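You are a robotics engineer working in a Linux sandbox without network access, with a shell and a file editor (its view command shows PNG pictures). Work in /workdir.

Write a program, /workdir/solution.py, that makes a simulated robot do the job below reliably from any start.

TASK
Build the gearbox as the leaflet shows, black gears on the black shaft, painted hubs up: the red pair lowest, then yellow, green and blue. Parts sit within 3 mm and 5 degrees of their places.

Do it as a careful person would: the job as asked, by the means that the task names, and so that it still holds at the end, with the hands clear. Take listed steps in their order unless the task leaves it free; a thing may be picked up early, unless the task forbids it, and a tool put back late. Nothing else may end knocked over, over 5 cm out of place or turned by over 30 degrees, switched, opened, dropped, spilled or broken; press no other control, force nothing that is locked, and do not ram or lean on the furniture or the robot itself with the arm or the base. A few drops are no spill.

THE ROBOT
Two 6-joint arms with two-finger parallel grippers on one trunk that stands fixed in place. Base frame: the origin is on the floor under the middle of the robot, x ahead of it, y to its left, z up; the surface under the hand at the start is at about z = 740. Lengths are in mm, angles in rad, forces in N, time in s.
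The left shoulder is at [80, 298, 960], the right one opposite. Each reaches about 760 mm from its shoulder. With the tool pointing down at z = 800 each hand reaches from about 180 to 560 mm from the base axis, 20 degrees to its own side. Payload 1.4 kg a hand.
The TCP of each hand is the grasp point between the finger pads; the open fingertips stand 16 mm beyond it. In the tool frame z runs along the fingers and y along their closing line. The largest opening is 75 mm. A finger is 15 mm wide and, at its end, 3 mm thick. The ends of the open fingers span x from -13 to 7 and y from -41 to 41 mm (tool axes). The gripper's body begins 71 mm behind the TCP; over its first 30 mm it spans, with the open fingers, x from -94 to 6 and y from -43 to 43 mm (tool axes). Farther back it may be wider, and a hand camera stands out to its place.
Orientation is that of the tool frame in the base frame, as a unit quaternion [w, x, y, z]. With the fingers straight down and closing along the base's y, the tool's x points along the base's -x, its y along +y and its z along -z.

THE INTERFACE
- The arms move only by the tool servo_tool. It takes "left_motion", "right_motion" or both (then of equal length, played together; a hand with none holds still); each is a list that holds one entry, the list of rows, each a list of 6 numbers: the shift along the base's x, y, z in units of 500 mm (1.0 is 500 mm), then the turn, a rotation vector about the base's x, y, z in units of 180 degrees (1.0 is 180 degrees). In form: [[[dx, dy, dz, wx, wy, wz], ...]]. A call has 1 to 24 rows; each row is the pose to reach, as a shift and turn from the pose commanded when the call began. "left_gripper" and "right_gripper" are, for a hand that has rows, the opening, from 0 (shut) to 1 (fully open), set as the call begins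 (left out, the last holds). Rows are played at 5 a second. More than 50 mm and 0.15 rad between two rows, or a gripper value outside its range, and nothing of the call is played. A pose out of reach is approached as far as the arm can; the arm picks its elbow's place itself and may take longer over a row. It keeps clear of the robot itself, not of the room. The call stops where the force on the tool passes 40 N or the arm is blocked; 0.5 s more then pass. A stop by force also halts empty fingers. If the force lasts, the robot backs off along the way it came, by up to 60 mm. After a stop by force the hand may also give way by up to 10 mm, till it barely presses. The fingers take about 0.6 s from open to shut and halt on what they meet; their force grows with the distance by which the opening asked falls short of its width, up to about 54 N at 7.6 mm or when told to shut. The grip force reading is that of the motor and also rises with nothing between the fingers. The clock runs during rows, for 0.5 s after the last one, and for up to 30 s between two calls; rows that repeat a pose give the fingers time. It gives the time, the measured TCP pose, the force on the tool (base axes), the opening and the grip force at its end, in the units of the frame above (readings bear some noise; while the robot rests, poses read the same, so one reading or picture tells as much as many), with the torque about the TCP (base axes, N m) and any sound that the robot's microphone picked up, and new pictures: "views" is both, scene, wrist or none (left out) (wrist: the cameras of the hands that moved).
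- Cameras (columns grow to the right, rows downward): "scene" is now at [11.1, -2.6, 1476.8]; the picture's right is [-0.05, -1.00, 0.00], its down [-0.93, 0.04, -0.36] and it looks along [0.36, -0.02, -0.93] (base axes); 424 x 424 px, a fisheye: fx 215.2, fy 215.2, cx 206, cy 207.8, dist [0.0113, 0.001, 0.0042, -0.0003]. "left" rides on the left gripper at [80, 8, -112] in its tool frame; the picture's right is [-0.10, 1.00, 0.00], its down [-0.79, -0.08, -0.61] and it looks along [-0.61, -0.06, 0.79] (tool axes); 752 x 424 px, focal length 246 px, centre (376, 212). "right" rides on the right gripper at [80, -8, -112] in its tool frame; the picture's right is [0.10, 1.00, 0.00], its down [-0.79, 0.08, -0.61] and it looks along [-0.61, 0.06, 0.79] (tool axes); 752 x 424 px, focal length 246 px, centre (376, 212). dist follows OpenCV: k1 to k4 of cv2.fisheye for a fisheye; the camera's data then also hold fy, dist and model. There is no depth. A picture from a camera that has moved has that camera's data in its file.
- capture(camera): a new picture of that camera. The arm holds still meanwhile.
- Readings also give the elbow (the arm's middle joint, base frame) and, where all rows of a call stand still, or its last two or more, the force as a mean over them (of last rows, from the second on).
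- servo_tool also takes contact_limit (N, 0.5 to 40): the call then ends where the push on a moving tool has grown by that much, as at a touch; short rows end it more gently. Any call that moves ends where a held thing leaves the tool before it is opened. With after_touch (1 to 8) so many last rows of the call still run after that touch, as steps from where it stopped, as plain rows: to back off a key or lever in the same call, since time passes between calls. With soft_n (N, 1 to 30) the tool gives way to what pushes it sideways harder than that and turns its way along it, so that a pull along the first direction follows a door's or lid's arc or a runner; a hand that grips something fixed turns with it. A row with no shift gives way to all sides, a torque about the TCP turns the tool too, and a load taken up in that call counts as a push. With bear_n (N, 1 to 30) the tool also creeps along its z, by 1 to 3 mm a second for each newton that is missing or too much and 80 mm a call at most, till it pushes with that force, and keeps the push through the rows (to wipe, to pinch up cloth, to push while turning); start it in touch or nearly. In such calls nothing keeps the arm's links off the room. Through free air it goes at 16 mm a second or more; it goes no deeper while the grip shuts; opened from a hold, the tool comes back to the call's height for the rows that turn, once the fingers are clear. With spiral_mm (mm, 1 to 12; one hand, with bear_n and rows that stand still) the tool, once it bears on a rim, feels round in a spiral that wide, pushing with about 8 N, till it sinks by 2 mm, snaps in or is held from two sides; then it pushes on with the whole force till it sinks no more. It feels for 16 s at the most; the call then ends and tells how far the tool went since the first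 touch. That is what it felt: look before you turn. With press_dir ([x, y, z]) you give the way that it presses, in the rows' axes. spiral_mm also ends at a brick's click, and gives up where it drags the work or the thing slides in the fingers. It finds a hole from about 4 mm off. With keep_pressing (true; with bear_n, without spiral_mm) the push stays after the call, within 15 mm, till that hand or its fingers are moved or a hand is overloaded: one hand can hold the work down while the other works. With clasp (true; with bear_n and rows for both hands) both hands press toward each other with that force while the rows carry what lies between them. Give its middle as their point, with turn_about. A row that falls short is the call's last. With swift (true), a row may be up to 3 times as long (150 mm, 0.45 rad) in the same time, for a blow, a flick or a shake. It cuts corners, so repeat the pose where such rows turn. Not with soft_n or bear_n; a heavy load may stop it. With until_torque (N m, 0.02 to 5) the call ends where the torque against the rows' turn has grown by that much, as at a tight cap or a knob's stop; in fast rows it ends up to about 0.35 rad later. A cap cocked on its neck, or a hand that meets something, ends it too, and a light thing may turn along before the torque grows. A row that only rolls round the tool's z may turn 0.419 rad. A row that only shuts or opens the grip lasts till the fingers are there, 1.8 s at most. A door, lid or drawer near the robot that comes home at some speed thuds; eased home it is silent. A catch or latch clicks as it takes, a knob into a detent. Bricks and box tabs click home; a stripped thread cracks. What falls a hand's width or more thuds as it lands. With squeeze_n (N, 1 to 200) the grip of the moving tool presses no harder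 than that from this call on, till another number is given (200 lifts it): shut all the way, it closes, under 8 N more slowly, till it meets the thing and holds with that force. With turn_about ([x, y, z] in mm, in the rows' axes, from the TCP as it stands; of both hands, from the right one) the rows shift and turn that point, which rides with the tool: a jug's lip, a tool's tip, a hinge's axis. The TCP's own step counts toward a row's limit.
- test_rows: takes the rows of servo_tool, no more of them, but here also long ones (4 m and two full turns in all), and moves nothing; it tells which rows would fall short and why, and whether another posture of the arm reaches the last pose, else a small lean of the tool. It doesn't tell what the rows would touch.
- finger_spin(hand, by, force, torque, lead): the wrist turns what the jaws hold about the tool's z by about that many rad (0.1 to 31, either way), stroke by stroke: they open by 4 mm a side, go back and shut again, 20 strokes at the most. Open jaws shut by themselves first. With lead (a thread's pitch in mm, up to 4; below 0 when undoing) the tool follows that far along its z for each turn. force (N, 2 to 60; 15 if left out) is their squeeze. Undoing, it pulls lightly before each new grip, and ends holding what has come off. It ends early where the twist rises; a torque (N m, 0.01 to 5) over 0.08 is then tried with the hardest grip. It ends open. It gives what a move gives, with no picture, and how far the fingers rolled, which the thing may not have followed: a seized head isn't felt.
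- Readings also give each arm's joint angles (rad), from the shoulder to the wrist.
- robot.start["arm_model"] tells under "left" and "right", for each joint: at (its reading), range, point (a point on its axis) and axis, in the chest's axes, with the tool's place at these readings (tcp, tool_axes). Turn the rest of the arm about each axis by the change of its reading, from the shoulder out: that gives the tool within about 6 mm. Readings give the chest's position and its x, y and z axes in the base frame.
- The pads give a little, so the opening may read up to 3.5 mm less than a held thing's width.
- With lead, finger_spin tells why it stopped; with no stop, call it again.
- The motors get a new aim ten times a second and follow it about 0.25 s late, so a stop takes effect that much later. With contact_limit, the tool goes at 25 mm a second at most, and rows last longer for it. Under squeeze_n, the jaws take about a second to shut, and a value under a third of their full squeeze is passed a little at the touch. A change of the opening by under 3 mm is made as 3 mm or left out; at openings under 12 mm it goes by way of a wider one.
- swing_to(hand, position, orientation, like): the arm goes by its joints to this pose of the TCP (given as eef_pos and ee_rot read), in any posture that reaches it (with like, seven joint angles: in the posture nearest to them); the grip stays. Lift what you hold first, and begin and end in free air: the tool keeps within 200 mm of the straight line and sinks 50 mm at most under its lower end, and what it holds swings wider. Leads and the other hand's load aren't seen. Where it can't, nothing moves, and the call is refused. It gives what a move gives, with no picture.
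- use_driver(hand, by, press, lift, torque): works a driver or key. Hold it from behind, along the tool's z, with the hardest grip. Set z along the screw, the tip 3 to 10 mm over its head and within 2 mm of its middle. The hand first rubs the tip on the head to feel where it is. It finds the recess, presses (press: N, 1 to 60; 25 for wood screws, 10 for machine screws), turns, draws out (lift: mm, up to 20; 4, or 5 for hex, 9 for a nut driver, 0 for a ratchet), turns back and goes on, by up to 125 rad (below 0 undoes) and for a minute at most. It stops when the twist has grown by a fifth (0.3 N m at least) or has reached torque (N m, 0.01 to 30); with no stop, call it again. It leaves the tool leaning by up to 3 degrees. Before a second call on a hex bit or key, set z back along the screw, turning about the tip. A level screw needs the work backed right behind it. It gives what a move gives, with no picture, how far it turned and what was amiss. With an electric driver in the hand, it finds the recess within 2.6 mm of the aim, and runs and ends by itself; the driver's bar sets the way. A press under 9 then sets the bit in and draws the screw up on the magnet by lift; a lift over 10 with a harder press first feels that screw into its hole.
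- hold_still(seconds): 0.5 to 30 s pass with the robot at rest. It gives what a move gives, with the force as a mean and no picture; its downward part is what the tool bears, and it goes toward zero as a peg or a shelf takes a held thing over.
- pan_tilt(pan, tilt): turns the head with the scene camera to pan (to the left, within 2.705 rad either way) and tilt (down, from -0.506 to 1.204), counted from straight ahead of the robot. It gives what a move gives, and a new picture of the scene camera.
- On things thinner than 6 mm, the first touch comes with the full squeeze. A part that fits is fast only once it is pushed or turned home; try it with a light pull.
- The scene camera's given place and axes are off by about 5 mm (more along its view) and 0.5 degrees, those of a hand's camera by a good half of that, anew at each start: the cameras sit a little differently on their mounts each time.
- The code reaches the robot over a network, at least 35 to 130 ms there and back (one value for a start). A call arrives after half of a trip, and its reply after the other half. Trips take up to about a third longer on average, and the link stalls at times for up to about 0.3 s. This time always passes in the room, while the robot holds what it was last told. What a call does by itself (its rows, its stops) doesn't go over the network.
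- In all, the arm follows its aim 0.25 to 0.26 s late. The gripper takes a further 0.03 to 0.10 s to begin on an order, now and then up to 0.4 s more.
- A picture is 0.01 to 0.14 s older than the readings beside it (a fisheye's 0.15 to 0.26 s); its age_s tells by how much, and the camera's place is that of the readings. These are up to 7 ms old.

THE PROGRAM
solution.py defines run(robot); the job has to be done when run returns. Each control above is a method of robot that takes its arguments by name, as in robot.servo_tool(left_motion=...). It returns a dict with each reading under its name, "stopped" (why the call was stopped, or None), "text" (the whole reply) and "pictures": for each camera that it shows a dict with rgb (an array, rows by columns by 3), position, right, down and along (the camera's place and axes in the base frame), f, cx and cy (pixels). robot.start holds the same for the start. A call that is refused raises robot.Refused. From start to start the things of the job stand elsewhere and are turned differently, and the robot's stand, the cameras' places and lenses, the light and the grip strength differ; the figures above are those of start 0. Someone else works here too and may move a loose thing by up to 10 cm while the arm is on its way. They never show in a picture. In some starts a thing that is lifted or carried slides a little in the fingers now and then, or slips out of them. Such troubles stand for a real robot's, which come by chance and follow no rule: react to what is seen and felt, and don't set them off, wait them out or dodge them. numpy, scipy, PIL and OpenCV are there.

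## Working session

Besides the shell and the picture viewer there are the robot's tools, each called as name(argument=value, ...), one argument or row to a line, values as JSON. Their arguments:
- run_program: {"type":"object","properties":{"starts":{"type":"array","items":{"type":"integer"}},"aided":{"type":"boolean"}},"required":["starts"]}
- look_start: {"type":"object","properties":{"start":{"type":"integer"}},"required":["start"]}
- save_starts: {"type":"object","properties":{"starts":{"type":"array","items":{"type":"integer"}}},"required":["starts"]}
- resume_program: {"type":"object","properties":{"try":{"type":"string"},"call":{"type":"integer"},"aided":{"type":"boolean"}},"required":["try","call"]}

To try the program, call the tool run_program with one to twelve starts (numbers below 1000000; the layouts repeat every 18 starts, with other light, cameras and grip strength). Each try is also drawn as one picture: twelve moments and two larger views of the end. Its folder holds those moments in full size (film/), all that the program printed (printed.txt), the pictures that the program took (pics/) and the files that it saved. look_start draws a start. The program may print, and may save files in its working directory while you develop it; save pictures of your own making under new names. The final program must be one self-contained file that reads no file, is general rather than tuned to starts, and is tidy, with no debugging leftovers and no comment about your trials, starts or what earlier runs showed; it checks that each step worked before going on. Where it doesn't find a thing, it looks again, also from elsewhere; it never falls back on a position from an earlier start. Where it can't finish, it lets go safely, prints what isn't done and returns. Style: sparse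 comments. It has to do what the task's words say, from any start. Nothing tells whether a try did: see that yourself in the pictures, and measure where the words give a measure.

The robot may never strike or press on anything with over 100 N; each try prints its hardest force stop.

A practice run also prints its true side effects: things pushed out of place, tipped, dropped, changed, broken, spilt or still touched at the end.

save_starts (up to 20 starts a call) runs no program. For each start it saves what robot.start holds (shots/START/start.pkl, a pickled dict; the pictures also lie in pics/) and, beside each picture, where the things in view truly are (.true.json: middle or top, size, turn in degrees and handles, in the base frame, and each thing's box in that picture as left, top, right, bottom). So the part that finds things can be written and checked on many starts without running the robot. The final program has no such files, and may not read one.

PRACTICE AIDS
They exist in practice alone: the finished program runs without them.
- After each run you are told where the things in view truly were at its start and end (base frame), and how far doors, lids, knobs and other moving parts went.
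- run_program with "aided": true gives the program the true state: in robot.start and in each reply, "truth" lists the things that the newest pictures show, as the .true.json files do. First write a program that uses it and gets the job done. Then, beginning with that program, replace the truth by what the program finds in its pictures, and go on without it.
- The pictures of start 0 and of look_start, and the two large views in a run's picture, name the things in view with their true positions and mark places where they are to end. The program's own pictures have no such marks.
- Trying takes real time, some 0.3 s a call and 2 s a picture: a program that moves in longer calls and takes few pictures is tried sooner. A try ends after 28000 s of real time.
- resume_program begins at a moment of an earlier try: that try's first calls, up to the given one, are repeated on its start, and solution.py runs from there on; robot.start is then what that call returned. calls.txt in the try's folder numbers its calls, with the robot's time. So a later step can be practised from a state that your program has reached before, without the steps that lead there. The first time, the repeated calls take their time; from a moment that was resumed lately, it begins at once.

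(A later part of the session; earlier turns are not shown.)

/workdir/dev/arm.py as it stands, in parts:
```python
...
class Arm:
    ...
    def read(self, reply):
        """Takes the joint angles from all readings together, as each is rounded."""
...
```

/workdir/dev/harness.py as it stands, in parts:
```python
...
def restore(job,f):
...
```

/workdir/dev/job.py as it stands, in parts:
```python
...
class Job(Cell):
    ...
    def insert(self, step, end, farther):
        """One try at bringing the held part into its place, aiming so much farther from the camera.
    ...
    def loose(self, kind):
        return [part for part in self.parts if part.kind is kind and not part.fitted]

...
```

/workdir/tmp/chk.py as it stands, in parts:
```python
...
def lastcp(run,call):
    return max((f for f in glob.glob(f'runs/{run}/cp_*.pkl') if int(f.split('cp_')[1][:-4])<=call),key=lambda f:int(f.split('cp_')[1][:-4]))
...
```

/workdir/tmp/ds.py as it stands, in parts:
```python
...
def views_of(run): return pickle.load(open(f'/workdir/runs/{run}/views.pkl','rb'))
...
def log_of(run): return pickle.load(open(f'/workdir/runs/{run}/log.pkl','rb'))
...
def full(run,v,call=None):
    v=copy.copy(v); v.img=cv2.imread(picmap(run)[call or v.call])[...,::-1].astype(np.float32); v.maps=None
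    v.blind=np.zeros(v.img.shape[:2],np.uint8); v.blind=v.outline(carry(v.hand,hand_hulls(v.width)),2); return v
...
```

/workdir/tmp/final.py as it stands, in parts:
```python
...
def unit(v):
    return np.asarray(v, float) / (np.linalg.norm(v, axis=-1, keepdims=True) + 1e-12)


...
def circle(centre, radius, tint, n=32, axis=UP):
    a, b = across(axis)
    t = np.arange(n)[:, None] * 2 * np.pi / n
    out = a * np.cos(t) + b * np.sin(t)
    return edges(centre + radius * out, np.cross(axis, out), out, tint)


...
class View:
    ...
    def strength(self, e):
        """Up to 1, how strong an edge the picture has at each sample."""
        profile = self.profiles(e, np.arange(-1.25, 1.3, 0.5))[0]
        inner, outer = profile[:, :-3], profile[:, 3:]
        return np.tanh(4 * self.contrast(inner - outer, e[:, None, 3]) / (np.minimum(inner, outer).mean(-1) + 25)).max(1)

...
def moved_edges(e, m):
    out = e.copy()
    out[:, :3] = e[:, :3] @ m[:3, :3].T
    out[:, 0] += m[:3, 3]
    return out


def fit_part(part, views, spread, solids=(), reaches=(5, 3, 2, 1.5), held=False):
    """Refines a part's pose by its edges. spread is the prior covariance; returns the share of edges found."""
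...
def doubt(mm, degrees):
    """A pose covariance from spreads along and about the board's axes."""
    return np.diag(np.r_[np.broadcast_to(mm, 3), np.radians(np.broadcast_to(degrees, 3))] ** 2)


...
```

View /workdir/tmp/a.png

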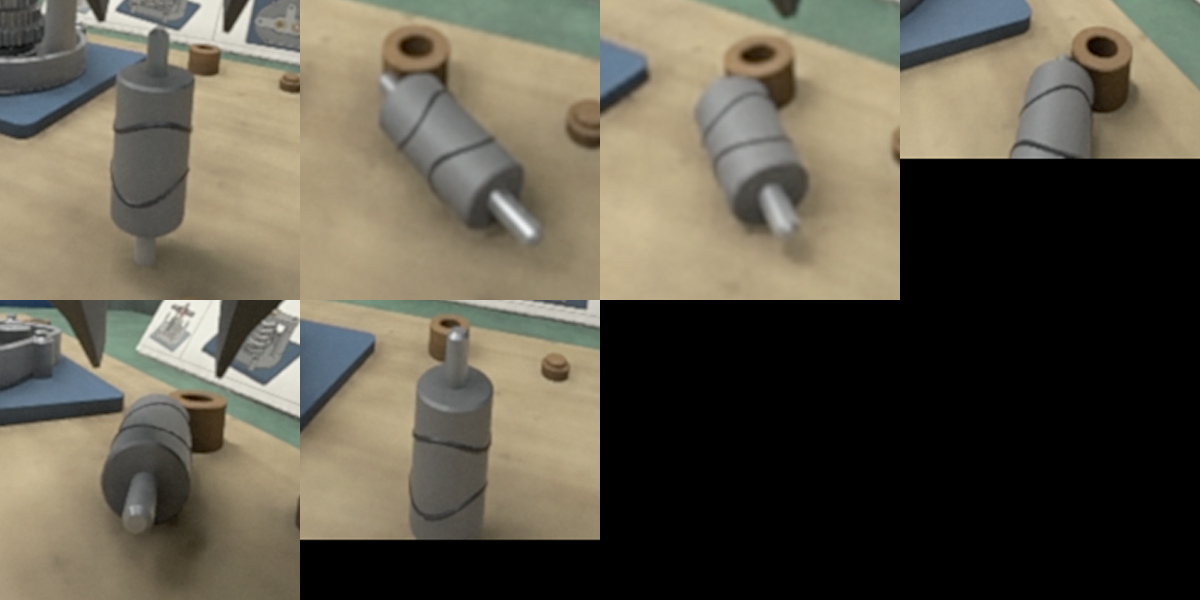

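```bash
cd /workdir; cat > tmp/dr.py <<'E'
import sys; sys.path.insert(0,'/workdir/tmp')
from chk import *
def truth(run,c):
    T=[t for _,_,r in log_of(run)[:c+1] for t in r.get('truth') or [] if t['name']=='shift drum'][-1]
    return T['centre']-STATE['origin'],([v for k,v in T.items() if 'tilt' in k or 'tip' in k]+[0])[0]
if __name__=='__main__':
  acc={}
  for run in ['025_start27','025_start39','025_start41','025_start43','025_start46','025_start47','024_start30','024_start26']:
    t=open(f'runs/{run}/dbg.txt').read(); c0=int(re.findall(r'\[(\d+)\] ===== shift',t)[0]); job=Job(R); restore(job,lastcp(run,c0))
    p=job.loose(DRUM)[0]; V=[full(run,v) for v in views_of(run) if v.call>c0][:1]
    fit_part(p,V,doubt([1,1,.01],[.3,.3,.1]))
    for v in V:
        for name,r,zs in (('bodylow',14,np.arange(16,23,.5)),('bodytop',14,np.arange(71,78,.5)),('pin4',4,np.arange(86,93,.5)),('pin3',3,np.arange(88,94,.5)),('pin2',2.2,np.arange(88,94,.5)),('foot4',4,np.arange(-2,5,.5)),('foot3',3,np.arange(-2,5,.5))):
            row=[]
            for z in zs:
                e=moved_edges(circle(UP*z,r,ANY,40),p.at); d=e[:,2]@unit((v.eye-p.centre)*[1,1,0]); e=e[d>.5] if z<40 else e[d<-.5]
                row.append(v.strength(e).mean())
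            acc.setdefault(name,(zs,[]))[1].append(row)
  for k,(zs,r) in acc.items():
    r=np.array(r); print(k,[float((zs@(w:=np.maximum(x-.85*x.max(),0))/w.sum()).round(1)) for x in r])
E
python3 tmp/dr.py
```

```text
bodylow [20.6, 20.8, 20.8, 21.8, 20.9, 22.0, 22.0, 22.3]
bodytop [72.2, 72.5, 72.8, 73.7, 72.4, 73.2, 72.7, 73.6]
pin4 [87.3, 87.9, 88.0, 87.2, 87.2, 86.8, 86.7, 88.3]
pin3 [89.1, 88.9, 89.7, 88.1, 88.9, 88.2, 88.4, 89.1]
pin2 [89.2, 89.3, 89.8, 88.5, 88.2, 89.3, 88.8, 89.7]
foot4 [1.3, 1.1, 1.4, 2.5, -0.4, 2.8, 2.7, 2.1]
foot3 [-0.3, 0.2, -0.3, 0.8, -1.6, 1.1, 1.0, 1.7]
```

```bash
cd /workdir; ls; ls tmp; wc -l dev/*.py; cat dev/parts.py
```

```text
dev
old
olddev
pics
runs
shots
solution.py
start0
tmp
V10.pkl
a.png
al.py
al2.py
b.png
b1.py
b2.py
body.pkl
build.py
c.png
c1.py
c2.py
c3.py
c4.py
chk.py
colours.pkl
d1.py
d2.py
d3.py
dr.py
driver.py
ds.py
e1.py
ed.py
f1.py
final.py
fl.sh
g1.py
g2.py
g3.py
h1.py
h2.py
h3.py
h4.py
h5.py
held.pkl
id1.py
id2.py
id3.py
ih.py
k.py
lg.sh
m1.py
m2.py
mk.py
mkheld.py
o1
o1.py
o1.txt
o2
o2.py
o2.txt
o3.py
o4.py
o5.py
ov.py
p1.py
p2.py
p3.py
pv.py
r1.py
r2.py
resume.txt
s1.py
s2.py
stock.py
study.py
sv.py
t.py
t1.py
t2.py
t3.py
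t4.py
tab.py
v.py
world_015_start0.pkl
world_016_start19.pkl
world_016_start20.pkl
world_016_start21.pkl
world_016_start22.pkl
world_016_start23.pkl
world_016_start24.pkl
world_016_start27.pkl
world_016_start29.pkl
world_016_start30.pkl
world_016_start31.pkl
world_016_start33.pkl
world_016_start34.pkl
  201 dev/arm.py
   10 dev/dbg.py
  232 dev/detect.py
   52 dev/harness.py
  502 dev/job.py
   98 dev/kin.py
  233 dev/parts.py
  181 dev/plan.py
  329 dev/vision.py
 1838 total
import numpy as np
from kin import *
from vision import *

BORE, HUB = 7.6, 10.55
# The point of the finger pads that a part's axis passes through, in the tool frame, and the same for a shallow grasp.
PAD, TIP = np.array([1.5, 0, 11.5]), np.array([1.5, 0, 14.0])
PAINTS = {'red': RED, 'yellow': YELLOW, 'green': GREEN, 'blue': BLUE}
OUTLINE = {'black': -LIGHT, 'steel': ANY, 'brass': YELLOW}
STUFFS = [*OUTLINE, *PAINTS, 'bare steel', 'bare black']


def patch(stuff, start, end, weight=1.0, at=(0, 0)):
    """Samples (place, normal, stuff, area) of the band between two circles (radius, z); it faces right of that way."""
    (r0, z0), (r1, z1) = start, end
    length = np.hypot(r1 - r0, z1 - z0)
    area = np.pi * (r0 + r1) * length
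    k = np.arange(int(8 + np.sqrt(area)))
    t, out = (k + 0.5) / len(k), about(UP, 2.39996 * k)[:, :, 0]
    r, z = r0 + (r1 - r0) * t, z0 + (z1 - z0) * t
    normal = (out * (z1 - z0) - UP * (r1 - r0)) / length
    return np.c_[out * r[:, None] + UP * z[:, None] + [*at, 0], normal, np.full(len(k), STUFFS.index(stuff)), weight * area * r / r.sum()]


class Round:
    """A kind of turned part: its sections (from, to, radius) along z, its surface, and where the fingers may take it."""
    spins = pose(np.zeros(3), about(UP, np.radians(np.arange(0, 360, 10))))

    def __init__(self, name, sections, stuff, grips, skin, rings=(), paint=None):
        self.name, self.sections, self.stuff, self.grips, self.rings, self.paint = name, sections, stuff, grips, rings, paint
        self.skin = np.concatenate(skin)
        self.height, self.radius = sections[-1][1], max(r for _, _, r in sections)
        self.middle = UP * self.height / 2
        low, high, _ = max(sections, key=lambda s: s[2])
        self.halo = patch(stuff, (self.radius + 4.5, 0.8 * low + 0.2 * high), (self.radius + 4.5, 0.2 * low + 0.8 * high))
        self.long = self.height > 2 * self.radius
        self.tilts = (0, 90) if self.long else (0, 35, 90, 145, 180) if paint else (0, 35, 90)

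    def solids(self):
        return [(UP * low, UP, r, high - low) for low, high, r in self.sections]

    def marks(self, eye):
        return [circle(UP * z, r, tint, 36) for z, r, tint in self.rings if (eye[2] - z) * (z - self.middle[2]) > 0]

    def rims(self, eye):
        """The edges that tell the part's height."""
        bodies = self.sections[:1] if self.paint else self.sections
        rims = [circle(UP * z, r - 0.6 * bool(self.paint), OUTLINE[self.stuff], int(4 * min(r, 12))) for *ends, r in bodies for z in ends]
        return np.concatenate(rims + self.marks(eye))

    def edges(self, eye):
        out = self.marks(eye)
        if self.paint is None:
            for low, high, r in self.sections:
                out += [circle(UP * z, r, ANY, int(8 + 1.5 * r)) for z in (low, high)]
                if high - low > 8:
                    out.append(flanks(np.zeros(3), UP, r, low + 2, high - 2, eye, OUTLINE[self.stuff], int((high - low) / 2)))
        return np.concatenate(out or [np.zeros((0, 4, 3))])

    def grasps(self):
        """Tool poses in the part's frame, the widths there, and their costs."""
        turns = tool_rot(0, np.radians(np.arange(-180, 180, 5)))
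        shallow = (6.0, PAD) if self.height < 4 else (self.grips[-1], TIP)
        rows = [(pose(UP * z - turns @ pad, turns), 2 * self.radius, 0.02 * abs(z - self.middle[2]) + cost)
                for z, pad, cost in [*[(z, PAD, 0) for z in self.grips], (*shallow, 1.5)]]
        if self.height > 4 and not self.long:
            turns = about(UP, np.radians([-30, -15, 0, 15, 30]))[None] @ about(AHEAD, np.radians([[90], [-90]])) @ about(LEFT, np.pi / 2)
            turns = turns.reshape(-1, 3, 3)
            rows.append((pose(self.middle - turns @ (PAD + 2 * UP), turns), self.height, 0.5))
        return [np.concatenate(column) for column in zip(*[(t, np.full(len(t), w), np.full(len(t), c)) for t, w, c in rows])]


class Plate:
    """The end plate, with its bar along y and its arm along x."""
    name, stuff, paint, height, radius, long, tilts = 'end plate', 'steel', 'brass', 14.0, 87.0, False, (0, 8)
    middle, spins = UP * 5, np.eye(4)[None]
    holes = [(0, PILLAR_Y), (0, -PILLAR_Y), (BOSS_X, 0)]
    skin = np.concatenate([patch('brass', (14, 14), (BORE, 14), 2, (0, y)) for y in (-SEAT_Y, SEAT_Y)]
                          + [patch('steel', (12, 10), (5, 10), 1, at) for at in [*holes, (0, 50), (0, -50), (26, 0)]])
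    halo = np.array([[x, y, 6, np.sign(x), 0, 0, STUFFS.index('steel'), 1] for x in (-19, 19) for y in (-70, -50, 50, 70)])

    def solids(self):
        discs = [(0, y, 13, 10) for y in np.r_[-74:-30:11, 41:75:11]] + [(x, 0, 12, 10) for x in (26, 38, 50)]
        discs += [(0, y, 20, 10) for y in (-21, -7, 7, 21)] + [(0, y, 14, 14) for y in (-21, 21)]
        return [(np.array([x, y, 0.0]), UP, r, h) for x, y, r, h in discs]

    def edges(self, eye):
        out = [circle([x, y, 10], 4.25, -LIGHT, 14) for x, y in self.holes] + [segment([-20, -19, 10], [-20, 19, 10], -AHEAD, ANY, 12)]
        for s in (1, -1):
            end = circle([0, s * PILLAR_Y, 10], 13, ANY, 28)
            out += [circle([0, s * SEAT_Y, 13.4], 14, YELLOW, 32), circle([0, s * SEAT_Y, 13.4], BORE, -YELLOW, 20),
                    end[s * end[:, 2, 1] > 0], segment([23, s * 12, 10], [49, s * 12, 10], s * LEFT, ANY, 9)]
            out += [segment([x, s * 40, 10], [x, s * 73, 10], np.sign(x) * AHEAD, ANY, 11) for x in (13, -13)]
        return np.concatenate(out)

    rims = edges

    def grasps(self):
        """Only across its arm: on its round sides the plate swivels, and held by an end it droops."""
        rows = [(pose([31, 0, z] - r @ PAD, r), 24, 0.1 * z) for yaw in (0, np.pi) for z in (4.5, 7.7)
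                for r in tool_rot(yaw, np.radians(np.arange(-30, 60, 5)))]
        return [np.array(column) for column in zip(*rows)]


def gear(stuff, paint, diameter):
    r, name = diameter / 2, f"{'black' if stuff == 'black' else 'silver'} gear with the {paint} hub"
    back = 'bare ' + stuff
    skin = [patch(back, (BORE + 0.5, 0), (HUB, 0), r / 4), patch(back, (HUB, 0), (r, 0)), patch(stuff, (r, 0), (r, 10)),
            patch(stuff, (r, 10), (HUB + 1, 10)), patch(paint, (HUB, 13), (BORE, 13), r / 4)]
    rings = [(13, HUB, PAINTS[paint]), (13, BORE, -PAINTS[paint]), (0, BORE, ANY)]
    return Round(name, [(0, 10, r), (10, 13, HUB)], stuff, (5.5, 7.7), skin, rings, paint)


def rod(name, stuff, sections, grips):
    skin = [patch(stuff, *band) for low, high, r in sections if high - low > 8
            for band in (((0, low), (r, low)), ((r, low), (r, high)), ((r, high), (0, high)))]
    return Round(name, sections, stuff, grips, skin)


def shaft(name, stuff, length):
    return rod(name, stuff, [(0, 3.5, 4), (3.5, length - 3.5, 7.5), (length - 3.5, length, 4)], (length - 22, length - 12))


BEARING = Round('ball bearing', [(0, 11, 17.5)], 'steel', (7.7, 9, 10.3),
                [patch('red', (10.4, 0), (14.6, 0), 2), patch('steel', (17.5, 0), (17.5, 11)), patch('red', (14.6, 11), (10.4, 11), 2)],
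                [(z, r, s * RED) for z in (0, 11) for r, s in ((14.6, 1), (10.4, -1))])
MAIN_SHAFT, OUTPUT_SHAFT = shaft('black shaft', 'black', 100), shaft('silver shaft', 'steel', 94)
BLACK_GEARS = [gear('black', paint, d) for paint, d in zip(PAINTS, (25, 31, 35, 40))]
SILVER_GEARS = [gear('steel', paint, d) for paint, d in zip(PAINTS, (58, 52, 47, 43))]
WASHER = Round('thrust washer', [(0, 2, 13)], 'brass', (2.5, 4.5), [patch('brass', (BORE, 0), (13, 0)), patch('brass', (13, 2), (BORE, 2))],
               [(z, r, s * YELLOW) for z in (0, 2) for r, s in ((13, 1), (BORE, -1))])
DRUM = rod('shift drum', 'steel', [(0, 18, 4), (18, 74, 14), (74, 88, 4), (88, 91, 2)], (50, 62))
DOWEL = rod('dowel pin', 'steel', [(0, 2, 2), (2, 20, 4), (20, 22, 2)], (16.5, 18))
PLATE = Plate()


class Part:
    """A part at a pose that is known within `vague` mm. It is `studied` once it has been found in views of its own."""

    def __init__(self, kind, at, vague=2.5):
        self.kind, self.at, self.vague = kind, at, vague
        self.fitted = self.studied = self.doubted = False

    @property
    def centre(self):
        return self.at[:3, 3] + self.at[:3, :3] @ self.kind.middle

    @property
    def tilt(self):
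        return np.degrees(np.arccos(np.clip(self.at[2, 2], -1, 1)))

    @property
    def level(self):
        return abs(self.at[2, 2]) > 0.999

    def solids(self, shrink=0.3):
        return [(self.at[:3, 3] + self.at[:3, :3] @ foot + shrink * self.at[:3, 2], self.at[:3, 2], r - shrink, h - 2 * shrink)
                for foot, _, r, h in self.kind.solids()]

    def outline(self):
        """Points all over the part, in its own frame."""
        return np.concatenate([circle(foot + z * UP, r, ANY, int(6 + r))[:, 0] for foot, _, r, h in self.kind.solids()
                               for z in np.linspace(0, h, int(h / 8) + 2)])

    def posts(self):
        """The part as upright posts (x, y, radius, top)."""
        if abs(self.at[2, 2]) > 0.995:
            return np.array([[*foot[:2], r, max(foot[2], foot[2] + h * axis[2])] for foot, axis, r, h in self.solids(0)])
        x = carry(self.at, self.outline())
        return np.c_[x[:, :2], np.full(len(x), 1.5), x[:, 2]]


def aligned(at, like):
    """The pose of a turned part, spun about its axis to come nearest to another pose."""
    r = at[:3, :3].T @ like[:3, :3]
    return at @ pose(np.zeros(3), about(UP, np.arctan2(r[1, 0] - r[0, 1], r[0, 0] + r[1, 1])))


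def moved_edges(e, m):
    out = e.copy()
    out[:, :3] = e[:, :3] @ m[:3, :3].T
    out[:, 0] += m[:3, 3]
    return out


def fit_part(part, views, spread, solids=(), reaches=(5, 3, 2, 1.5), held=False):
    """Refines a part's pose by its edges. spread is the prior covariance; returns the share of edges found."""
    start, middle = part.at, pose(part.kind.middle)
    models = [(view, part.kind.edges(carry(inverse(start), view.eye[None])[0])) for view in views]
    models = [(view, e) for view, e in models if len(e)]

    def usable(view, e):
        seen = view.inside(e[:, 0]) if held else view.shows(e[:, 0])
        return seen & ~hidden(e[:, 0], view.eye, [*part.solids(), *solids])

    def state(x):
        part.at = nudged(start @ middle, x) @ inverse(middle)
        placed = [(view, moved_edges(e, part.at)) for view, e in models]
        return [(view, e, lambda view=view, e=e: usable(view, e)) for view, e in placed]

    return fit_edges(state, np.zeros(6), np.linalg.inv(spread), reaches)[2] if models else 0.0


def facing_edges(part, view, model, solids=()):
    e = moved_edges(model(carry(inverse(part.at), view.eye[None])[0]), part.at)
    return e[view.inside(e[:, 0]) & ~hidden(e[:, 0], view.eye, [*part.solids(), *solids])]


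def clarity(part, views, solids):
    """How strongly, on average, the part's edges show."""
    found = [view.strength(e[view.shows(e[:, 0])]) for view in views for e in [facing_edges(part, view, part.kind.edges, solids)]]
    return np.concatenate(found).sum() / (sum(map(len, found)) + 3)


def hole_brightness(hole, views):
    """How bright a pillar's hole is beside its rim: an empty one is dark."""
    rings = [[np.median(view.sample(view.img, view.project(circle(hole, r, ANY, 12)[:, 0]))) for r in (1.5, 7.5)]
             for view in views if view.shows(hole[None])[0]]
    return np.mean([inner / (outer + 1) for inner, outer in rings] or [1])


def slide_scores(part, view, slides, solids):
    """How well the part's rims show with the part lower by each of these lengths."""
    e = facing_edges(part, view, part.kind.rims)
    uv, _, n = view.normals(e)
    weight = np.sum((view.project(e[:, 0] + UP) - uv) * n, 1) ** 2
    lower = [moved_edges(e, pose(-UP * s)) for s in slides]
    return np.array([np.where(hidden(e[:, 0], view.eye, solids), 0.3, view.strength(e)) @ weight for e in lower]) / (weight.sum() + 1e-6)


def doubt(mm, degrees):
    """A pose covariance from spreads along and about the board's axes."""
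    return np.diag(np.r_[np.broadcast_to(mm, 3), np.radians(np.broadcast_to(degrees, 3))] ** 2)
```

```bash
cd /workdir; cat dev/job.py
```

```text
import numpy as np
from kin import *
from vision import *
from arm import *
from parts import *
from detect import *
from plan import *
from harness import STATE  # DBG

SHAFT_FOOT, BEARING_FOOT, DRUM_FOOT, DOWEL_FOOT = 14.0, 24.0, 14.3, 81.0
BEARING_TOP = BEARING_FOOT + BEARING.height
# Parts that come in holders; each is taken to be there only if it shows there.
HOLDERS = [(MAIN_SHAFT, pose([HOLDER_X, HOLDER_Y, 0])), (OUTPUT_SHAFT, pose([HOLDER_X, -HOLDER_Y, 0])), (WASHER, pose([HOLDER_X, PEG_Y, 8])),
           (WASHER, pose([HOLDER_X, -PEG_Y, 8])), (PLATE, pose([-60, 330, 9], about(UP, np.pi / 2)))]
PARKED = np.array([-0.55, 0.1, 1.75, 1.35, 1.57, 0.0])
# The direction, in the tool frame, of the strip that a hand's camera sees below the fingers.
SIGHT = unit([-0.28, 0, 0.96])
LOOKOUTS = [(-140, 120, -0.3), (-140, 350, 0.3), (80, 360, -0.3), (80, 150, 0.35)]


class Step:
    """One part's place: where its foot ends, at what height it engages, and how far it may slide down by itself."""

    def __init__(self, kind, x, y, z, entry, slide=0.0, onto=None):
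        self.kind, self.at, self.depth, self.slide, self.onto = kind, pose([x, y, z]), entry - z, slide, onto
        self.part = None

    def places(self):
        """The poses at which the part may be let go, and their costs."""
        lifts = np.array([h for h in (0, 2, 4, 7, 12, 20, 30, 42) if h <= self.slide], float)
        return shifted(self.at @ self.kind.spins, lifts[:, None, None] * UP).reshape(-1, 4, 4), np.repeat(0.03 * lifts, len(self.kind.spins))


def leaflet_steps():
    steps = [Step(BEARING, 0, s * SEAT_Y, BEARING_FOOT, SEAT_TOP, 2.5) for s in (1, -1)]
    shafts = [Step(kind, 0, s * SEAT_Y, SHAFT_FOOT, BEARING_TOP) for kind, s in ((MAIN_SHAFT, 1), (OUTPUT_SHAFT, -1))]
    steps += shafts
    for level, pair in enumerate([*zip(BLACK_GEARS, SILVER_GEARS), (WASHER, WASHER)]):
        z = BEARING_TOP + 13 * level
        for kind, shaft_step in zip(pair, shafts):
            top = SHAFT_FOOT + shaft_step.kind.height
            steps.append(Step(kind, *shaft_step.at[:2, 3], z, top, max(top - z - 16, 6), shaft_step))
    steps.append(Step(DRUM, BOSS_X, 0, DRUM_FOOT, BOSS_TOP))
    steps += [Step(DOWEL, 0, s * PILLAR_Y, DOWEL_FOOT, PILLAR_TOP, 2) for s in (1, -1)]
    return steps + [Step(PLATE, 0, 0, PILLAR_TOP, SHAFT_FOOT + MAIN_SHAFT.height)]


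class Failed(Exception):
    """A move did not work; the job looks again and retries."""


def must(stopped):
    if stopped:
        raise Failed(f'the arm was stopped ({stopped})')


class Cell:
    """The arms, what is known to lie around them, and safe ways to move and look."""

    def __init__(self, robot):
        self.robot = robot
        self.arms = [Arm(robot, name, robot.start) for name in SIDE]
        self.parts, self.leaflet = [], pose([165, -55, TABLE])
        self.held, self.holder, self.in_hand = None, None, np.eye(4)

    def solids(self, but=None):
        return fixture_solids() + [s for part in self.parts if part is not but for s in part.solids()]

    def around(self, but):
        return np.concatenate([fixture_posts(), *[part.posts() for part in self.parts if part is not but]]), self.leaflet

    def finder(self, views, but=None):
        hulls = [hull for part in self.parts if part is not but for hull in part_hulls(part)]
        return Finder(views, [*fixture_hulls(), leaflet_hull(self.leaflet), *hulls], self.solids(but))

    def look(self, arm):
        if arm.name not in arm.reply.get('pictures', {}):
            arm.grip(None, 1, views='wrist')
        if self.held:
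            self.held.at = self.holder.hand() @ self.in_hand
        view = arm.make_view(arm.reply['pictures'][arm.name], self.solids())
        keep_view(view)  # DBG
        return view

    def carried_points(self, arm):
        points = hand_points(arm.width)
        return np.r_[points, carry(self.in_hand, self.held.outline())] if self.held and arm is self.holder else points

    def aloft(self, arm, hand):
        """The pose above this one at which the hand and its load clear everything."""
        low = carry(hand, self.carried_points(arm))[:, 2].min()
        return arm.within_reach(shifted(hand, UP * max(SAFE_HEIGHT - low, 0)))

    def rise(self, arm):
        above = self.aloft(arm, arm.hand())
        if above[2, 3] > arm.hand()[2, 3] + 4:
            must(arm.line(above, rest=0))

    def sweep(self, arm, q, **options):
        path, points = np.linspace(arm.q, q, 25)[1:], self.carried_points(arm)
        for _ in range(40):
            x = carry(arm.hand(path), points)
            low = (x[..., 2].min(1) < SAFE_HEIGHT - 6) | (ground_gap(x, self.leaflet).min(1) < 20)
            if not low[:-1].any():
                break
            path[:-1, 1] -= 0.01 * low[:-1]
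        must(arm.follow(path, step=36, **options))

    def park(self, arm):
        if np.abs(arm.q - PARKED).max() > 0.1:
            self.rise(arm)
            self.sweep(arm, PARKED, rest=0)

    def swing(self, arm, hand, **options):
        """Rises clear of everything and goes by the joints to a pose that is clear too."""
        self.park(self.arms[arm is self.arms[0]])
        self.rise(arm)
        arm.anchor()
        self.sweep(arm, arm.joints(hand), **options)

    def travel(self, arm, hand, **options):
        above = self.aloft(arm, hand)
        if above[2, 3] < hand[2, 3] + 4:
            self.swing(arm, above, **options)
        else:
            self.swing(arm, above, rest=0)
            must(arm.line(arm.within_reach(hand), **options))

    def view_pose(self, arm, point, turn, distance):
        """A hand pose, clear of everything, from which the camera sees this point."""
        to = carry(arm.board, np.array([point], float))[0] - [60, 300 * arm.side, 0]
        turns = inverse(arm.board)[:3, :3] @ tool_rot(np.arctan2(to[1], to[0]) + turn, np.radians(np.arange(-10, 60, 5)))
        hands = pose(point - turns @ (distance * SIGHT + arm.mount[:3, 3]), turns)
        return self.aloft(arm, hands[np.argmax(np.minimum(arm.room(hands), 0.13))])

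    def look_at(self, arm, point, turn):
        self.swing(arm, self.view_pose(arm, point, turn, 280), views='wrist', opening=FULL_OPENING)
        return self.look(arm)

    def look_around(self, point):
        arm = self.arms[int(carry(self.arms[0].board, point[None])[0, 1] < 0)]
        return [self.look_at(arm, point + LEFT * arm.side * y, -0.003 * arm.side * y) for y in (-90, 10, 110)]

    def survey(self, arm, shift=0):
        return [self.look_at(arm, [x + shift, arm.side * (y + shift), 0], arm.side * turn * (-1 if shift else 1)) for x, y, turn in LOOKOUTS]

    def find_board(self):
        for arm in self.arms:
            must(arm.follow(np.linspace(arm.q, PARKED, 10)[1:], opening=FULL_OPENING, rest=0))
        for pan in (0.0, 0.3, -0.3):
            board, quality = find_board(self.robot.pan_tilt(pan=pan, tilt=1.0)['pictures']['scene'])
            if quality > 0.5:
                for arm in self.arms:
                    arm.board = board
                return
        raise Failed('the board is not in sight')

    def calibrate(self, arm):
        shots, views = [], []
        for turn, distance in ((0.3 * arm.side, 330), (-0.4 * arm.side, 300)):
            self.swing(arm, self.view_pose(arm, [0, 0, 20], turn, distance), views='wrist')
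            shots.append(arm.reply)
        arm.fit_mount([(reply['pictures'][arm.name], reply[arm.name + '_gripper_width']) for reply in shots])
        for reply in shots:
            arm.read(reply)
            views.append(self.look(arm))
        return views


class Job(Cell):
    def __init__(self, robot):
        super().__init__(robot)
        self.steps, self.decoys = leaflet_steps(), []
        self.random, self.mishaps, self.trouble = np.random.default_rng(0), 0, None

    def missing(self):
        kinds = [step.kind for step in self.steps]
        for part in self.parts:
            kinds.remove(part.kind)
        return kinds

    def allowed(self, x):
        ok = (x[..., 0] > ZONE[0]) & (x[..., 0] < ZONE[1]) & (np.abs(x[..., 1]) < ZONE[2])
        for spot in self.decoys:
            ok &= np.linalg.norm(x[..., :2] - spot[:2], axis=-1) > 8
        return ok

    def take_stock(self):
        self.find_board()
        views = [view for arm in self.arms[::-1] for view in self.calibrate(arm) + self.survey(arm)]
        self.leaflet = Finder(views, fixture_hulls()).leaflet()
        finder = self.finder(views)
        self.parts = [Part(kind, at, 0.4) for kind, at in HOLDERS if finder.polish(kind, at, 0.4)[0] > 0.15]
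        self.parts += self.finder(views).find(self.missing(), self.allowed, 0.1)

    def review(self, views, least):
        """Drops the loose parts that new views no longer show, and finds those that are missing."""
        for part in [part for part in self.parts if not part.fitted]:
            finder = self.finder(views, part)
            if finder.score(part.kind, part.at[None])[1][0] > 0.8 and finder.polish(part.kind, part.at, part.vague)[0] < 0:
                log('gone', part.kind.name, part.centre)  # DBG
                self.parts.remove(part)
        self.parts += self.finder(views).find(self.missing(), self.allowed, least)

    def seek(self, kind, near=None, floor=0.0):
        """Looks for a missing part: first where it was last, then everywhere, then everywhere from other sides."""
        views = [] if near is None else self.look_around(near * [1, 1, 0])
        for least, shift in ((0.3, None), (0.18, 0), (0.08, 35)):
            if shift is not None:
                views = views[-8:] + [view for arm in self.arms for view in self.survey(arm, shift)]
            if views:
                self.review(views, max(least, floor))
            if kind not in self.missing():
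                return True
        return False

    def study(self, part):
        """Finds a loose part anew in views of its own, all round the place where it was thought to be."""
        kind, centre = part.kind, part.centre
        finder = self.finder(self.look_around(centre), part)
        merit, share, at = finder.polish(kind, part.at, part.vague)
        log('   believed', merit, share, Part(kind, at).centre, Part(kind, at).tilt)  # DBG
        if kind is PLATE or part.tilt > 5 or (merit < 0.7 and (share < 0.6 or merit < 0.2)):
            other = finder.search(kind, lambda x: self.allowed(x) & (np.linalg.norm(x[..., :2] - centre[:2], axis=-1) < 125), centre[:2])
            log('   search', other[0], Part(kind, other[1]).centre, Part(kind, other[1]).tilt, *STATE['families'])  # DBG
            if other[0] > merit + (0.25 if part.vague < 1 else -0.1):
                (merit, at), part.vague = other, 2.5
        part.at, part.studied, part.doubted = at, True, False
        part.vague = min(part.vague, 1.5 if merit > 0.4 else 2.5)
        truth_of(part, 'studied')  # DBG
        if merit < 0.1:
            self.parts.remove(part)
            self.decoys.append(centre)
            raise Failed(f'the {kind.name} is not where it was seen')

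    def sight(self, part, view):
        """Refines a loose part's pose in a close view; it fails if the part does not show there."""
        finder = self.finder([view], part)
        merit, share, at = finder.polish(part.kind, part.at, part.vague)
        log('   sight', merit, 'share', share, 'seen', finder.score(part.kind, at[None])[1][0], Part(part.kind, at).centre - part.centre)  # DBG
        if share < 0.5 and merit < (-0.35 if part.studied else 0.0) and finder.score(part.kind, at[None])[1][0] > 0.15:
            raise Failed(f'the {part.kind.name} has moved')
        if share > 0.58 or merit > 0.2:
            part.at = at

    def pick(self, part, move):
        arm, part.at, part.doubted = move.arm, move.start, True
        self.swing(arm, self.aloft(arm, part.at @ move.tool), views='wrist', opening=open_to(move.width))
        self.sight(part, self.look(arm))
        must(arm.line(arm.within_reach(shifted(part.at @ move.tool, UP * 35)), views='wrist'))
        self.sight(part, self.look(arm))
        goal = part.at @ move.tool
        if part.kind is WASHER and part.at[2, 3] < ground_level(part.centre[None])[0] + 2:
            goal = shifted(goal, -UP * (1 + ground_gap(carry(goal, hand_points(arm.width)), self.leaflet).min()))
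        back = unit(UP - goal[:3, 1] * goal[2, 1])
        must(arm.line(shifted(goal, back * 12), step=12))
        if not arm.settle(goal, PAD, 1.3, back * 9):
            raise Failed(f'the fingers did not get round the {part.kind.name}')
        arm.grip(0, 6)
        log('gripped', arm.width, move.width, pose_gap(arm.hand(), goal)[:3])  # DBG
        truth_of(part, 'at grip')  # DBG
        if abs(arm.width - move.width + 1) > 4:
            arm.grip(open_to(move.width))
            raise Failed(f'the fingers missed the {part.kind.name}')
        self.held, self.holder, self.in_hand = part, arm, inverse(arm.hand()) @ part.at
        part.vague, part.studied = 5.0 if part.tilt > 60 else part.vague if part.kind.long else 2.5, False
        self.in_hand[1, 3] -= (self.in_hand @ move.tool @ np.r_[PAD, 1])[1]
        must(arm.line(shifted(arm.hand(), back * 25), step=8, rest=0))

    def held_pose(self):
        return self.holder.hand() @ self.in_hand

    def measure_held(self, view):
        """Finds how the part really sits in the fingers: how far it has slid down, then the rest."""
        part, solids, tries = self.held, self.solids(self.held), []
        slides = np.arange(-8 if part.vague > 3 else -1.5, 16.1, 0.5)
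        for swivel in (0, -0.08, 0.08, -0.16, 0.16, -0.24, 0.24) if part.kind is PLATE else (0,):
            part.at = view.hand @ pose(PAD, about(LEFT, swivel)) @ pose(-PAD) @ self.in_hand
            scores = slide_scores(part, view, slides, solids) + 0.08 * np.exp(-0.5 * slides ** 2) * (swivel == 0) - 0.004 * slides
            tries.append((scores.max(), shifted(part.at, -UP * slides[scores.argmax()])))
        rough, expected = max(tries, key=lambda t: t[0])[1], view.hand @ self.in_hand
        slid = np.linalg.norm(pose_gap(rough, expected) / [3, 3, 2.5, 0.05, 0.05, 0.05]) > 1
        part.at = rough = rough if slid else expected
        closing, depth = view.hand[:3, 1], min(part.vague, 1.2 if slid or part.kind.long else 2.5)
        axes = np.kron(np.eye(2), np.c_[unit(np.cross(closing, rough[:3, 2])), closing, rough[:3, 2]])
        spread = doubt([depth, 0.5, 2 if part.vague > 3 else 0.8], [1, 0.2, 0.01] if part.kind.long else [1, 1.5, 1])
        share = fit_part(part, [view], axes @ spread @ axes.T, solids, (4, 3, 2, 1.5), held=True)
        log('in hand', max(t[0] for t in tries), 'tilt', part.tilt, 'slid', (view.hand @ self.in_hand)[2, 3] - rough[2, 3], 'share', share, pose_gap(part.at, rough)[:3], np.degrees(pose_gap(part.at, rough)[3:]))  # DBG
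        part.at = part.at if share > 0.3 else rough
        self.in_hand, part.vague = inverse(view.hand) @ part.at, min(part.vague, 2.5)
        truth_of(part, 'in hand')  # DBG

    def best_place(self, places, extra, rise=25):
        arm = self.holder
        cost, hands = best_hands(arm, places, extra, inverse(self.in_hand)[None], np.array([arm.width + 6]), self.around(self.held), rise)
        return cost[0], hands[0] @ self.in_hand

    def let_go(self, **options):
        arm, self.held = self.holder, None
        arm.grip(arm.width + 8)
        must(arm.line(arm.within_reach(shifted(arm.hand(), UP * 45)), step=12, **options))

    def set_down(self, end, rest):
        arm, part = self.holder, self.held
        self.travel(arm, shifted(end, UP * 25) @ inverse(self.in_hand), views='wrist')
        view = self.look(arm)
        if rest[2, 2] > 0.9:
            self.measure_held(view)
        arm.line(shifted(end, UP * 6) @ inverse(self.in_hand), step=10)
        arm.line(shifted(end, -UP * 2) @ inverse(self.in_hand), step=3, free=False, contact_limit=10)
        log('set down', self.held_pose()[:3, 3], end[:3, 3])  # DBG
        part.at, part.vague, part.doubted = rest, 2.5, min(rest[2, 2], end[2, 2]) < 0.99
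        self.let_go(rest=0)

    def put_aside(self):
        """Sets the held part down at a free spot, in whatever way the grasp allows."""
        part, posts = self.held, self.around(self.held)[0]
        ways = []
        for rest, slanting in stations(part.kind, self.holder.board, posts, False):
            places = np.r_[rest, slanting]
            cost, end = self.best_place(places, falls(places) + 2 - 2 * abs(rest[0, 2, 2]))
            ways.append((cost, end if np.isfinite(cost) else rest[0], rest[0]))
        cost, end, rest = min(ways, key=lambda way: way[0])
        if not np.isfinite(cost):
            end = pose(rest[:3, 3], self.held_pose()[:3, :3])
            end[2, 3] -= carry(end @ inverse(self.in_hand), self.carried_points(self.holder))[:, 2].min()
        self.set_down(end, rest)

    def insert(self, step, end, farther):
        """One try at bringing the held part into its place, aiming so much farther from the camera.

        Tells whether it is in far enough to be let go.
        """
        arm = self.holder
        entry = shifted(end, UP * (step.at[2, 3] + step.depth - end[2, 3]))
        self.travel(arm, shifted(entry, UP * 22) @ inverse(self.in_hand), views='wrist')
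        view, planned = self.look(arm), self.in_hand
        self.measure_held(view)
        if np.linalg.norm(pose_gap(self.in_hand, planned) / [4, 4, 4, 0.12, 0.12, 0.12]) > 1:
            return False
        if step.onto:
            spindle = Part(step.onto.kind, step.onto.at)
            if fit_part(spindle, [view], doubt([0.5, 0.5, 0.3], [0.8, 0.8, 0.01]), self.solids(step.onto.part)) > 0.15:
                step.onto.part.at, entry[:2, 3] = spindle.at, carry(spindle.at, UP[None] * spindle.kind.height)[0, :2]
            log('shaft top', entry[:2, 3])  # DBG
        entry = shifted(entry, farther * unit((entry[:3, 3] - view.eye) * [1, 1, 0]))
        tool = inverse(self.in_hand)
        if not arm.settle(shifted(entry, UP * 3) @ tool, self.in_hand[:3, 3], 0.8):
            return False
        first = shifted(entry, -UP * min(6, entry[2, 3] - end[2, 3] + 2))
        stopped = arm.line(first @ tool, step=2, free=False)
        log('entered', bool(stopped), self.held_pose()[:3, 3], arm.reply[arm.name + '_force'])  # DBG
        if stopped or self.held_pose()[2, 3] > entry[2, 3] - 2.5:
            arm.grip(None, 3, bear_n=10, spiral_mm=4, press_dir=[0, 0, -1])
            log('spiral', self.held_pose()[:3, 3], arm.reply[arm.name + '_force'])  # DBG
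        if self.on_line(entry) and self.push_home(step, end, entry):
            return True
        must(arm.line(shifted(arm.hand(), UP * (entry[2, 3] + 15 - self.held_pose()[2, 3])), step=8, rest=0, free=False))
        return False

    def on_line(self, place):
        return np.linalg.norm(self.held_pose()[:2, 3] - place[:2, 3]) < 8

    def push_home(self, step, end, entry):
        """Lowers the held part until it is in far enough; one that cannot slide on by itself, until it is felt to sit."""
        enough = end[2, 3] + 2.5 if step.onto is None else entry[2, 3] - 7
        for beyond in (0 if step.onto else 4, 9, 15):
            stopped = self.holder.line(shifted(end, -UP * beyond) @ inverse(self.in_hand), step=4, free=False, contact_limit=14)
            foot = self.held_pose()[:3, 3]
            log('down', bool(stopped), foot, 'end', end[2, 3], self.holder.reply[self.holder.name + '_force'])  # DBG
            if not self.holding():
                raise Failed(f'the {step.kind.name} slipped out')
            if not self.on_line(end):
                return False
            if foot[2] < enough and (step.slide or stopped or foot[2] > end[2, 3] - beyond + 1.5):
                break
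        return foot[2] < enough

    def fit(self, step, end):
        arm, part = self.holder, self.held
        for farther in (0, -1.5, -4, 2.5, -6.5, 0):
            if self.insert(step, end, farther):
                break
            cost, end = self.best_place(*step.places(), step.depth + 10)
            if not np.isfinite(cost):
                raise Failed(f'the {part.kind.name} has shifted in the fingers')
        else:
            raise Failed(f'the {part.kind.name} did not go in')
        part.at, part.fitted, step.part = step.at, True, part
        self.let_go(views='wrist')
        self.check(step, [self.look(arm)])

    def rests_at(self, step, views):
        """How well the fitted part shows on its way in, and how far above its place."""
        part, best = step.part, (-1.0, 0.0)
        play = 0.7 + 0.02 * step.at[2, 3] * bool(step.onto)
        for lift in np.arange(0, step.depth + 3, 4.0):
            part.at = shifted(step.at, UP * lift)
            share = fit_part(part, views, doubt([play, play, 1.5], [1, 1, 1]), self.solids(part), (2 + 2 * play, 3, 2, 1.5))
            best = max(best, ((share + clarity(part, views, self.solids(part))) / 2 - 0.15 * (lift > 0), part.at[2, 3] - step.at[2, 3]))
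            if best[0] > 0.6:
                break
        part.at = step.at
        filled = min(hole_brightness(step.at[:3, 3] + UP * step.depth, views) / 0.48, 1) if part.kind is DOWEL else 1
        log('placed', *best, filled)  # DBG
        truth_of(part, 'placed')  # DBG
        return best[0] * filled ** 2, best[1]

    def check(self, step, views):
        """Makes sure by sight that the part sits in its place; if not, it counts as loose again."""
        part = step.part
        sure, lift = self.rests_at(step, views)
        if sure < 0.5 or lift > 2:
            sure, lift = self.rests_at(step, self.look_around(part.centre))
        if sure > 0.35 and lift > 2.5:
            part.at, part.vague, part.fitted, step.part = shifted(step.at, UP * lift), 0.4, False, None
            part.studied, part.doubted = True, False
            raise Failed(f'the {part.kind.name} is not all the way down')
        if sure < 0.4:
            self.parts.remove(part)
            if self.seek(part.kind, floor=0.45) or sure < 0.28:
                step.part = None
                raise Failed(f'the {part.kind.name} is not in its place')
            self.parts.append(part)

    def holding(self):
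        return self.held is not None and self.holder.width > 3

    def recover(self):
        """After a failed move: finds a part that has fallen, or sets down one that is still held."""
        if self.held:
            self.holder.grip(None, 3)
        if self.holding():
            self.put_aside()
        elif self.held:
            part, near, self.held = self.held, self.held_pose()[:3, 3], None
            self.parts.remove(part)
            self.decoys = []
            self.seek(part.kind, near)

    def loose(self, kind):
        return [part for part in self.parts if part.kind is kind and not part.fitted]

    def advance(self, step):
        """Makes one move toward finishing the step."""
        if not self.loose(step.kind) and not self.seek(step.kind):
            self.decoys = []
            raise Failed(f'no {step.kind.name} is in sight')
        for part in sorted(self.loose(step.kind), key=lambda p: np.linalg.norm(p.centre - 5 * step.at[:3, 3])):
            log('=====', step.kind.name, part.centre, part.tilt)  # DBG
            if part.doubted:
                self.study(part)
            move = plan_move(self.arms, part, step, self.around(part), lambda n: self.random.random(n) * 0.5 * max(self.mishaps - 1, 0))
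            if move:
                self.pick(part, move)
                return self.fit(step, move.end) if move.rest is None else self.set_down(move.end, move.rest)
            part.doubted = True
        raise Failed(f'no {step.kind.name} can be taken')

    def attempt(self, *actions):
        """Tells whether the actions ran through."""
        try:
            for action in actions:
                action()
            return True
        except (Failed, self.robot.Refused) as trouble:
            log('FAILED', trouble)  # DBG
            self.mishaps, self.trouble = self.mishaps + 1, trouble
            return False

    def build(self):
        if not self.parts and not any(self.attempt(self.take_stock) for _ in range(3)):
            return
        checkpoint(self)  # DBG
        for step in self.steps:
            self.mishaps, self.decoys = 0, []
            for _ in range(16):
                if not step.part and self.mishaps < 9:
                    self.attempt(self.recover, lambda: self.advance(step))
                    checkpoint(self)  # DBG
            if not step.part:
                return

    def finish(self):
        undone = [step.kind.name for step in self.steps if not step.part]
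        print(f'Not fitted ({self.trouble}): ' + ', '.join(undone) if undone else 'The gearbox is built.')
        for _ in range(3):
            if self.holding():
                self.attempt(self.put_aside)
        for arm in self.arms:
            if not any(self.attempt(lambda: self.park(arm)) for _ in range(3)):
                print(f'The {arm.name} arm could not be parked: {self.trouble}')


def run(robot):
    cv2.setNumThreads(1)
    job = Job(robot)
    try:
        job.build()
    except (ArithmeticError, LookupError, ValueError) as error:
        job.trouble = error
    job.finish()
```

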